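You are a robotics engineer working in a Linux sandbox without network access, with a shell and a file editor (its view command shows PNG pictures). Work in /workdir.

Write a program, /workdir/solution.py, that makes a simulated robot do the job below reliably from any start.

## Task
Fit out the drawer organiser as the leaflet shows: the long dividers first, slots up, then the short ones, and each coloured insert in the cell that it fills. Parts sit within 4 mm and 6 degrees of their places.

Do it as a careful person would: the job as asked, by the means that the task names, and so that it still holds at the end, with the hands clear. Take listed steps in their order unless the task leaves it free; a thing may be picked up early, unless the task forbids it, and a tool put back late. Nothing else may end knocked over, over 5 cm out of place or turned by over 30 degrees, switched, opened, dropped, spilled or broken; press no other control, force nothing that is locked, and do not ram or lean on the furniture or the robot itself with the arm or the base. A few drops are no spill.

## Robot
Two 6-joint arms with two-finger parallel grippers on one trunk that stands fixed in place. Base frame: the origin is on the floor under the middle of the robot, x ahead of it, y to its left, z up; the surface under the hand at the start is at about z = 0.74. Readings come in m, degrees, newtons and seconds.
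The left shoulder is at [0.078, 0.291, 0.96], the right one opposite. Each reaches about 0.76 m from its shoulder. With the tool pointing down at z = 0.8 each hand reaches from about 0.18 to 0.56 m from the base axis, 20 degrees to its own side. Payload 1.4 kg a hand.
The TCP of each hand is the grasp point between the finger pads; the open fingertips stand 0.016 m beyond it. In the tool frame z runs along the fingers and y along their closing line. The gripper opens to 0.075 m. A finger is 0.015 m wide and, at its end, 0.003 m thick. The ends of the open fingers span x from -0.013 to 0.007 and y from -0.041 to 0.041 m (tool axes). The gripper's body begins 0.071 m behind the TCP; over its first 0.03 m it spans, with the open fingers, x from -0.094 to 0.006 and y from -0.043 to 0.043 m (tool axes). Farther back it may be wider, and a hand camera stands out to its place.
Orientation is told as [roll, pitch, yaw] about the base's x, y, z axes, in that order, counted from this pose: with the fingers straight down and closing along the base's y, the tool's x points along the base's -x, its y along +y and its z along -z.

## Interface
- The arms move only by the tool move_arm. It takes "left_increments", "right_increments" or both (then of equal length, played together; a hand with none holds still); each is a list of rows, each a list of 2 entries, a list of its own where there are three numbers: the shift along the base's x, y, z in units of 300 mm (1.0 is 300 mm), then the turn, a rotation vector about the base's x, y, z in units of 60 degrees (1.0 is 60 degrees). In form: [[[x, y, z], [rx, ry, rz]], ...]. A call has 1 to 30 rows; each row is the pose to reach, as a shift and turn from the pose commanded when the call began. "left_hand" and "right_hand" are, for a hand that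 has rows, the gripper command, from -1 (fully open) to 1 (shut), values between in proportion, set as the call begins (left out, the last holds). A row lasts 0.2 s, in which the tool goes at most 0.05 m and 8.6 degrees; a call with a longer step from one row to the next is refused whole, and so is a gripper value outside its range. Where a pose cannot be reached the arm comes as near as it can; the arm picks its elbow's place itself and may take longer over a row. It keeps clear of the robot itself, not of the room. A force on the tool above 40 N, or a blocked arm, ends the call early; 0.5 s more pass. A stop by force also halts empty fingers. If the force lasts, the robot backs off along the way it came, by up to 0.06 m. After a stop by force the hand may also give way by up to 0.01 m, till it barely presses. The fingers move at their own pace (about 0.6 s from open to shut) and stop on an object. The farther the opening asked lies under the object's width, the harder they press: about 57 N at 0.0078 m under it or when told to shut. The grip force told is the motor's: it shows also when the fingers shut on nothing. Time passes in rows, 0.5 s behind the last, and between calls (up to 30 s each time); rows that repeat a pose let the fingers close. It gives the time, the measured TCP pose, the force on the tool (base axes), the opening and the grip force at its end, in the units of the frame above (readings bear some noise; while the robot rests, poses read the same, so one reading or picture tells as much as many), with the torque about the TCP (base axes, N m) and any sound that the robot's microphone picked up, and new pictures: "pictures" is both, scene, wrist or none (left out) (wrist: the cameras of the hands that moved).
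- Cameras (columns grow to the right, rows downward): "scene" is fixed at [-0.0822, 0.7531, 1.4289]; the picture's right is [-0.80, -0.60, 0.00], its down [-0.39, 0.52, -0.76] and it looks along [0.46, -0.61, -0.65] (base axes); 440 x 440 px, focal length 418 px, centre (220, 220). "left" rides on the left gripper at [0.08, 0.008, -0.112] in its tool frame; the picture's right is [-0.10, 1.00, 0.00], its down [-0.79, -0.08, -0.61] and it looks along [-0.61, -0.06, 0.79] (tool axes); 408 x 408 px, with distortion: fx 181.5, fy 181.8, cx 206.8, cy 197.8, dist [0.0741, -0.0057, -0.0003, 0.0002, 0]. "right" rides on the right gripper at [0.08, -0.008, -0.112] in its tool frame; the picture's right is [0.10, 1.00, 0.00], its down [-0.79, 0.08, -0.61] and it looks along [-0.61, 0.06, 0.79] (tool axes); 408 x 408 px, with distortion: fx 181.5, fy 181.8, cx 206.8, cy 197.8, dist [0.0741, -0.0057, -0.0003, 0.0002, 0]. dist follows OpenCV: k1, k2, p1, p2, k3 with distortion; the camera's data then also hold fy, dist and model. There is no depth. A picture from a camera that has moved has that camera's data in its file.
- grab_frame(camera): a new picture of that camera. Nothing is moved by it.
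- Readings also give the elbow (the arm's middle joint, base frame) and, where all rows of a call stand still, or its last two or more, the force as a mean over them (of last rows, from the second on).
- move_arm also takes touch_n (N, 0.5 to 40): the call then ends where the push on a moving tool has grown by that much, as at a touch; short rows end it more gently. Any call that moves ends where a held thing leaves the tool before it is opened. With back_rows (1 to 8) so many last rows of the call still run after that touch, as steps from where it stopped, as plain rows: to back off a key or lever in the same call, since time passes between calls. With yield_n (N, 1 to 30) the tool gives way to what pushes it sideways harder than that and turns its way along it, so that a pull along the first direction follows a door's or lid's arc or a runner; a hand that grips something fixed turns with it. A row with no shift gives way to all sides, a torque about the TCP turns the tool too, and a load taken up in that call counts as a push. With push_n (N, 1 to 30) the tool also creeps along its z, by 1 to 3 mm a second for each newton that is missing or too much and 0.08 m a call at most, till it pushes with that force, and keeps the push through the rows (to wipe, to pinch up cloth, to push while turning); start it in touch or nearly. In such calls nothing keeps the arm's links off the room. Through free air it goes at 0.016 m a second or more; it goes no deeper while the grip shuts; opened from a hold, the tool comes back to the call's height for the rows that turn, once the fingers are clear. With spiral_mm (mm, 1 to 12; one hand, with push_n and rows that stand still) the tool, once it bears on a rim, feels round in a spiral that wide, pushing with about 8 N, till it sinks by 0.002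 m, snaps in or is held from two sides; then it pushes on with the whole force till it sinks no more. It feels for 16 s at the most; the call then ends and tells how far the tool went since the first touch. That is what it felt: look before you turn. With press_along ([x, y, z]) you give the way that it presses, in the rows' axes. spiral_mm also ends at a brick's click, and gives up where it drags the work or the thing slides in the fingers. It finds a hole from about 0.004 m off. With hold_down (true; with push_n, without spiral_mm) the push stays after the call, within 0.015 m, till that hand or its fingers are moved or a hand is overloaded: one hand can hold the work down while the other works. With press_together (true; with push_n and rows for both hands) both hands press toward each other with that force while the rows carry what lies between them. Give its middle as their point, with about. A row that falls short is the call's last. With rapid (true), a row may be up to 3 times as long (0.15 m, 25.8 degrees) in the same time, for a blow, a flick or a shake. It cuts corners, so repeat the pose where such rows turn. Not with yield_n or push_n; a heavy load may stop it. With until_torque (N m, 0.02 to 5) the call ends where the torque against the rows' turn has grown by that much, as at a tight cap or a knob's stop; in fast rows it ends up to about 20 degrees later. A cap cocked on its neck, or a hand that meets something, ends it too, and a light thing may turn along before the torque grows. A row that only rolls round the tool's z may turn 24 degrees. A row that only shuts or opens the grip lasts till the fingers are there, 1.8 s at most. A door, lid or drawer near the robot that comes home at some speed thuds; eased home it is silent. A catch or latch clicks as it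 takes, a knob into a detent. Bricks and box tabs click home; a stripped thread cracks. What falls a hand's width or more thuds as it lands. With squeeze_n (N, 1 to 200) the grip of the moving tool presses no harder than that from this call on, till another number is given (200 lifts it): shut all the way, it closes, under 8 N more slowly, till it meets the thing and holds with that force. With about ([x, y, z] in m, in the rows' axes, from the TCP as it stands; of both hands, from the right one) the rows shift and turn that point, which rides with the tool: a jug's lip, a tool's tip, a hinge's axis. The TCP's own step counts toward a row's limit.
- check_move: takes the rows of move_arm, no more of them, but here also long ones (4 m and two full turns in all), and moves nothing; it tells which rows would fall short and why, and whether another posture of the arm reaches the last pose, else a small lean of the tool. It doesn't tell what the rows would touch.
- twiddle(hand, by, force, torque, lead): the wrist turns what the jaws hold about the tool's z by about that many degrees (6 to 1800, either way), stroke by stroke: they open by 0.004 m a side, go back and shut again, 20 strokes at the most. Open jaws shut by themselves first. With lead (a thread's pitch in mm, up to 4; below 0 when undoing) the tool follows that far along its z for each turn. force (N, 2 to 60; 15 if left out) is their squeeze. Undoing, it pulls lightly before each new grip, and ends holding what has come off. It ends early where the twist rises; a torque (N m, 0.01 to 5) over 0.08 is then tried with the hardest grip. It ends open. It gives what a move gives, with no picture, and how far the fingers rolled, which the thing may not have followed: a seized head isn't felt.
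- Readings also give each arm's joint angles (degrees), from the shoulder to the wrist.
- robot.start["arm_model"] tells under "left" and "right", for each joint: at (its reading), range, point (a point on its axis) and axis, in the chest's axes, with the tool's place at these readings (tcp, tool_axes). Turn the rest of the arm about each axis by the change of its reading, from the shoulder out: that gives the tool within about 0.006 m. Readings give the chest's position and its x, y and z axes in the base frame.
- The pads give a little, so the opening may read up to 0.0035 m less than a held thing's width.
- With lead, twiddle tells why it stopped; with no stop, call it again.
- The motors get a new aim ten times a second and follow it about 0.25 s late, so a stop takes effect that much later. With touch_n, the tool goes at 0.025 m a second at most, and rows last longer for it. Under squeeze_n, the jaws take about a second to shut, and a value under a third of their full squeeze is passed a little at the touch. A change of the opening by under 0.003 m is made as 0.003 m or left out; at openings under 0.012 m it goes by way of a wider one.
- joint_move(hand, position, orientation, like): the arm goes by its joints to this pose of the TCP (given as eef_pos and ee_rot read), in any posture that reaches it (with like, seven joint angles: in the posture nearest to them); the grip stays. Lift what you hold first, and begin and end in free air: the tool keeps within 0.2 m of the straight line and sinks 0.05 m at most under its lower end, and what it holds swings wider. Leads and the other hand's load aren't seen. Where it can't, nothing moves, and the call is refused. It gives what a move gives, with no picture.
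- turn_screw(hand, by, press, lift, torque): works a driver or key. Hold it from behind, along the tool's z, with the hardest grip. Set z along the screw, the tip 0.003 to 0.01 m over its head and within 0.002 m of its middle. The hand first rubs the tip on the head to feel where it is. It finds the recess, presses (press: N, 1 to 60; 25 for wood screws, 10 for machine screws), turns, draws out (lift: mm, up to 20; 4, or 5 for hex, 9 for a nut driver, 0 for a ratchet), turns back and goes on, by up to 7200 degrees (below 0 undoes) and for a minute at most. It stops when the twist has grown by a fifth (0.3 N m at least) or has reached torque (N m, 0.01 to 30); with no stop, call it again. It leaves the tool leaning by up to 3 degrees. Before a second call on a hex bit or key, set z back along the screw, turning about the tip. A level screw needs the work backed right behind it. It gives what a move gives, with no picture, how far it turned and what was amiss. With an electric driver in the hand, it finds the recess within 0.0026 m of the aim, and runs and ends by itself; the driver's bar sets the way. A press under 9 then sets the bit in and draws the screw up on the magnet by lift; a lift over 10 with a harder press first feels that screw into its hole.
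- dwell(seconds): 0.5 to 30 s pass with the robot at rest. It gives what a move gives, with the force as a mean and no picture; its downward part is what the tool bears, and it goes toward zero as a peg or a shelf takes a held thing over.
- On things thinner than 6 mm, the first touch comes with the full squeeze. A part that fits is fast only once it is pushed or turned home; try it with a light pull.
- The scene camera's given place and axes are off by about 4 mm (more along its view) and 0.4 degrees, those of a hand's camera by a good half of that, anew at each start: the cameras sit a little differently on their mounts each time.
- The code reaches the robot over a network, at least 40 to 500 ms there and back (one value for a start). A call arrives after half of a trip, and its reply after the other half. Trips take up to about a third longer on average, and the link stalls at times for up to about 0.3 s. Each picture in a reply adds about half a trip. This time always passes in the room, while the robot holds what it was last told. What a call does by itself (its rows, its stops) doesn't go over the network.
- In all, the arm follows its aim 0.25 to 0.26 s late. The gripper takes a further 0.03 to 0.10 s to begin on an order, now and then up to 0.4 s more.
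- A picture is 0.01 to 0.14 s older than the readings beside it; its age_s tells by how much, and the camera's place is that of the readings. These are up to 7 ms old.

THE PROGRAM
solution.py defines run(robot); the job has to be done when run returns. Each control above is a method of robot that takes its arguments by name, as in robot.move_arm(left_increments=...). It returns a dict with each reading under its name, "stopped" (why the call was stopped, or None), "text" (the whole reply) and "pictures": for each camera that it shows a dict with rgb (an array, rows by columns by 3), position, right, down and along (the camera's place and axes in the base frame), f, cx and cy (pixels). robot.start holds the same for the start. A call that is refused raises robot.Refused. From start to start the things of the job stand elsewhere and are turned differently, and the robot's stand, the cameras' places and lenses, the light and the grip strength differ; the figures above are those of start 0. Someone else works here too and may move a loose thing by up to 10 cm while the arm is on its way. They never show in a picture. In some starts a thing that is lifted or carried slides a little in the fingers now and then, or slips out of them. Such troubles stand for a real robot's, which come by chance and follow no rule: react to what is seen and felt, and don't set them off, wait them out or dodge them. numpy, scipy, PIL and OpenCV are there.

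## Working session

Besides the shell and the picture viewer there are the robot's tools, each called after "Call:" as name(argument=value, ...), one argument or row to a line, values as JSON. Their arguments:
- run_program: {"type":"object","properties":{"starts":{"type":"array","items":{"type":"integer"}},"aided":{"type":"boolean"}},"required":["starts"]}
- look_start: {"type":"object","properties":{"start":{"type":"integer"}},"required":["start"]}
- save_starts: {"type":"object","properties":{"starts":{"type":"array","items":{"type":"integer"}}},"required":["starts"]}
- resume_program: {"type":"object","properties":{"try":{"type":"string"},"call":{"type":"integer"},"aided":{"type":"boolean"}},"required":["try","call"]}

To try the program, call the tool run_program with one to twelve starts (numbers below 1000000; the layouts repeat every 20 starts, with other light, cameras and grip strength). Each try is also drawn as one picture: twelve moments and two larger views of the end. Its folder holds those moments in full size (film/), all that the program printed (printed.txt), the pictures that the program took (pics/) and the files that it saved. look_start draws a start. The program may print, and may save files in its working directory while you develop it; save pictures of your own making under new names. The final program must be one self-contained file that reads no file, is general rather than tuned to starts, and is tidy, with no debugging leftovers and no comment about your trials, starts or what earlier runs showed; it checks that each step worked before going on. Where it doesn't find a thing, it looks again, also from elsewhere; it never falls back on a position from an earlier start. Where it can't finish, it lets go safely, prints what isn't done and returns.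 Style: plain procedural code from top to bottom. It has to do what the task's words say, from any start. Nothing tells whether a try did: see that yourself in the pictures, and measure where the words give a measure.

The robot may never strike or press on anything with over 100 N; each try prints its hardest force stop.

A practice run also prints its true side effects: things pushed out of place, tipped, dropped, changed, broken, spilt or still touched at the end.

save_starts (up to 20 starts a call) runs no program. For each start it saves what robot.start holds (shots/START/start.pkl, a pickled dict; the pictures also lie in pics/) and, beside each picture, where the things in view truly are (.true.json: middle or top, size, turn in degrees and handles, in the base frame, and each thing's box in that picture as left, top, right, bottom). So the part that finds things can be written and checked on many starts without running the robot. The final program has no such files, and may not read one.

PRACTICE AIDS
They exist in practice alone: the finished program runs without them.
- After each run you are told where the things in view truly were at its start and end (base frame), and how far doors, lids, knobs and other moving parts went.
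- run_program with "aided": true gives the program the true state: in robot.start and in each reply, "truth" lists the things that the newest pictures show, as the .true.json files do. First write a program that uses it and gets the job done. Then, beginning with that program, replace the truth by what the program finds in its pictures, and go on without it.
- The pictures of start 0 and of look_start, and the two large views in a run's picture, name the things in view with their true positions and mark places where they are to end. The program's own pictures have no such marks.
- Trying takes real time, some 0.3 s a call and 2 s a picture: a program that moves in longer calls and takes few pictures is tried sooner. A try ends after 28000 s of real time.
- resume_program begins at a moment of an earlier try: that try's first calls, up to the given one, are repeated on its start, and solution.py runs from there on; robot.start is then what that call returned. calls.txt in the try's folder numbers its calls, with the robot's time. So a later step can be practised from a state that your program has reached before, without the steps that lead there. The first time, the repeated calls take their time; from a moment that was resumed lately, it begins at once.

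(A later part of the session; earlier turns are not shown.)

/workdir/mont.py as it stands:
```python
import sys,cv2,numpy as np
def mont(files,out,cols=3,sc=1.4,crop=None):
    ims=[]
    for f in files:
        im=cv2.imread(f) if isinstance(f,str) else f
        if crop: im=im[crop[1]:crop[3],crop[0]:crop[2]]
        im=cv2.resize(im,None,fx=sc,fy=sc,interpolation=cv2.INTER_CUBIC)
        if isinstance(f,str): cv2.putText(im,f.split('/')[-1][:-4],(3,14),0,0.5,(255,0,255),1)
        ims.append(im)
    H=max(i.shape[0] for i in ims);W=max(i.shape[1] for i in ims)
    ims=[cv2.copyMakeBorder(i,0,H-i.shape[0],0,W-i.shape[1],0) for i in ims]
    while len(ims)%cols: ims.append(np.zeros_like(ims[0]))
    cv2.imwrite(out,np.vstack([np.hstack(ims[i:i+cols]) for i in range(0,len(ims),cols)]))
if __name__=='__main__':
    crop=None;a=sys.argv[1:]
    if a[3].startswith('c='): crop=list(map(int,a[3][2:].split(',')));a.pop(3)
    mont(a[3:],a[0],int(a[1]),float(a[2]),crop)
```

View /workdir/v/a.png

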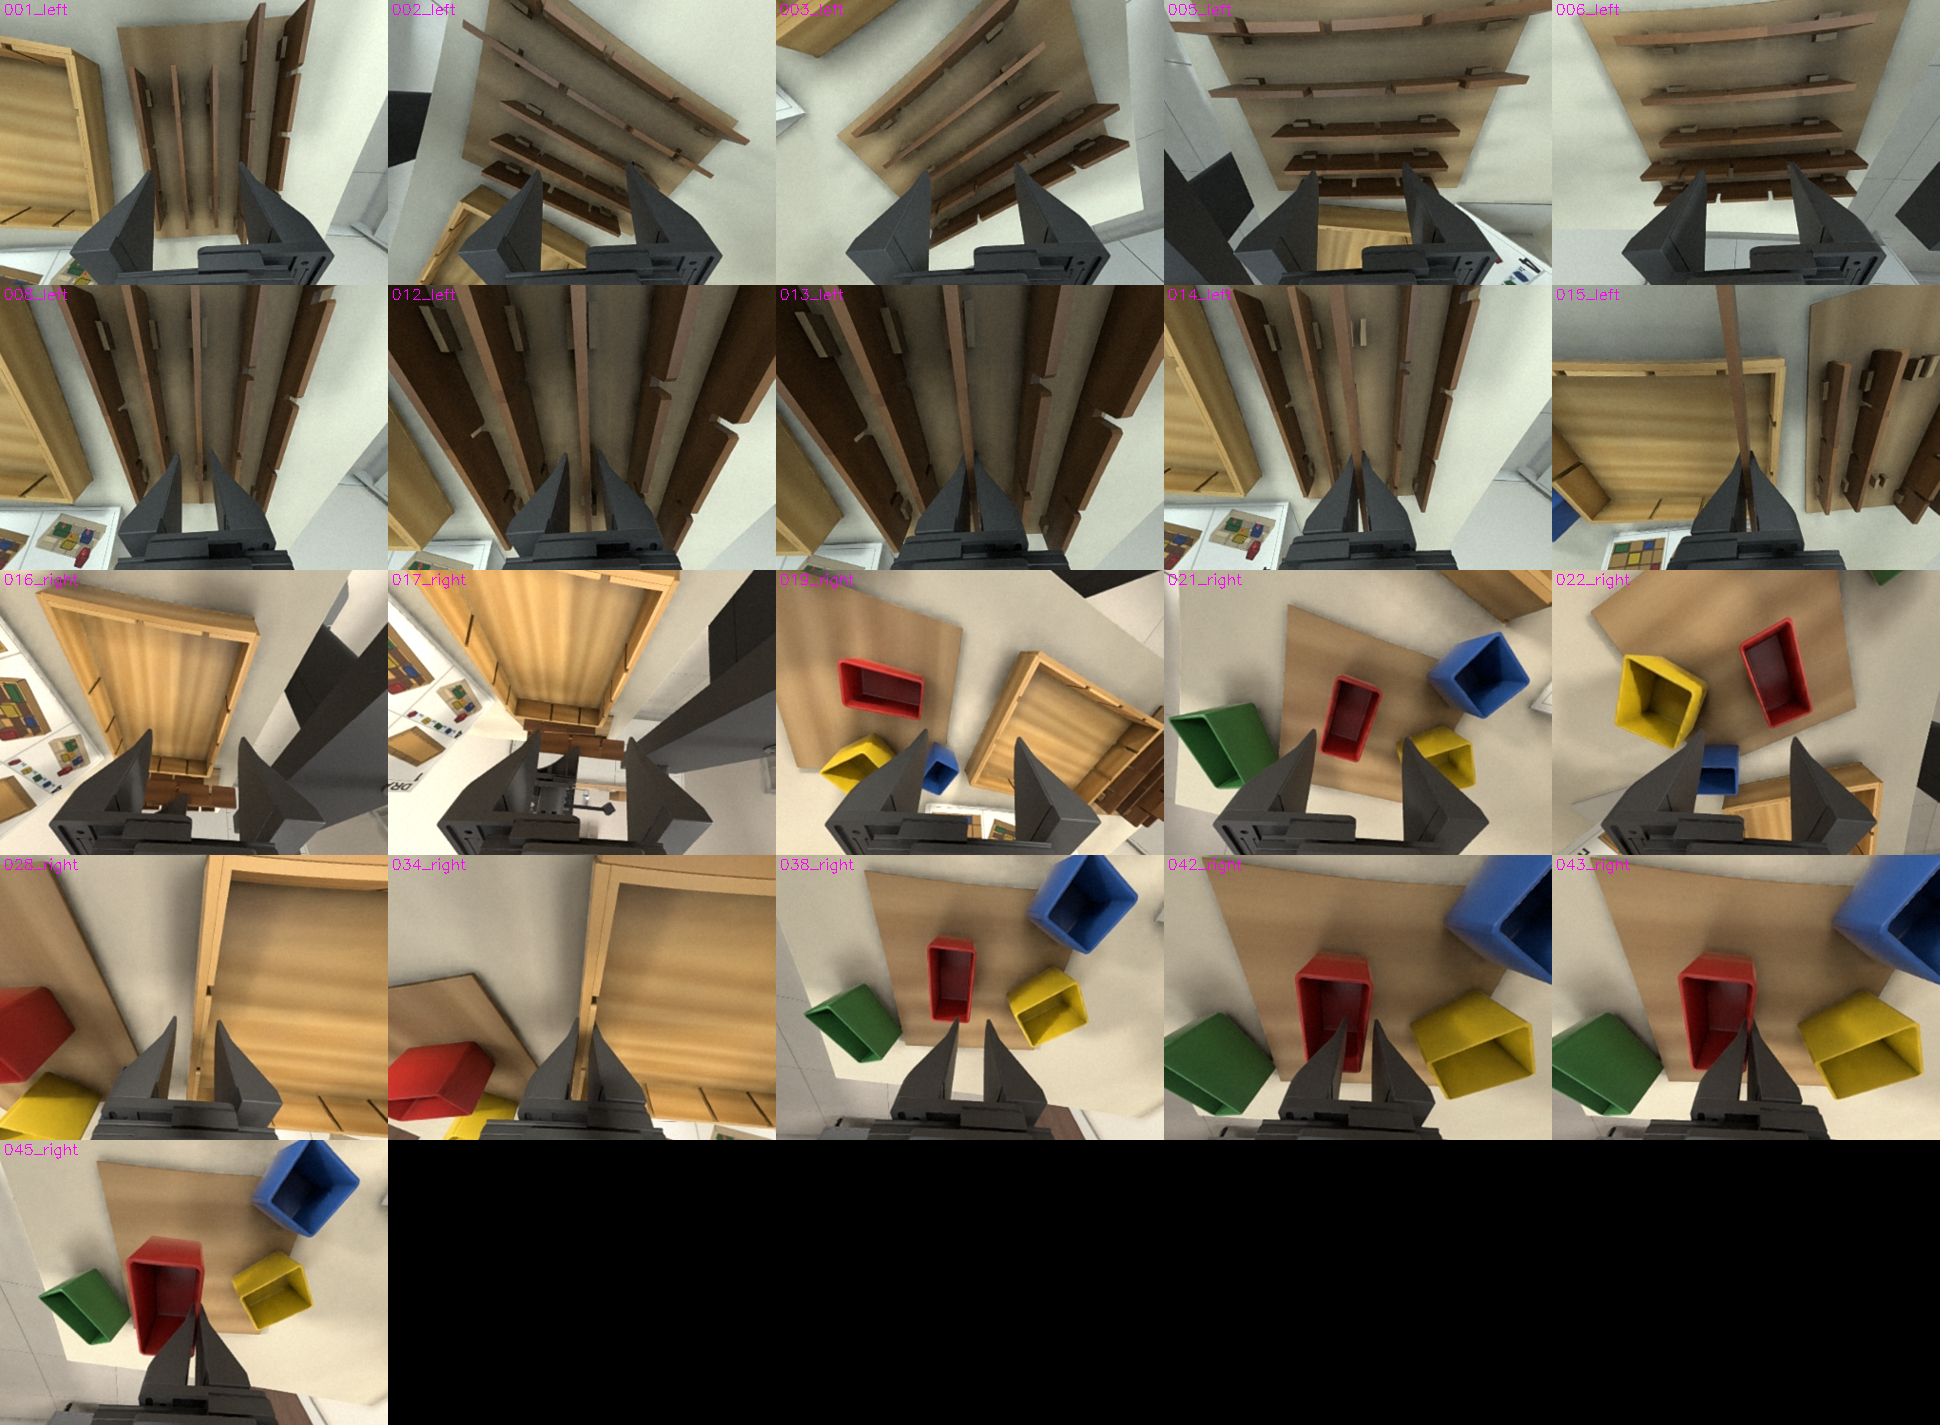

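```bash
cd /workdir
python3 -c "
import cv2
from mont import mont
P='runs/006_start3/pics/'
r=lambda n:cv2.imread(P+n+'.png')
mont([r('042_right')[90:190,120:240],r('042_right')[120:220,270:390],r('034_right')[170:270,0:120],r('028_right')[130:230,0:120],r('012_left')[100:200,288:408],r('005_left')[10:110,0:120],r('017_right')[120:220,140:260],r('015_left')[50:150,280:400]],'v/a.png',4,4)
"; python3 mont.py v/b.png 3 1.5 c=0,100,408,408 runs/006_start3/pics/{005_left,015_left,028_right}.png
```

```text
(no output)
```

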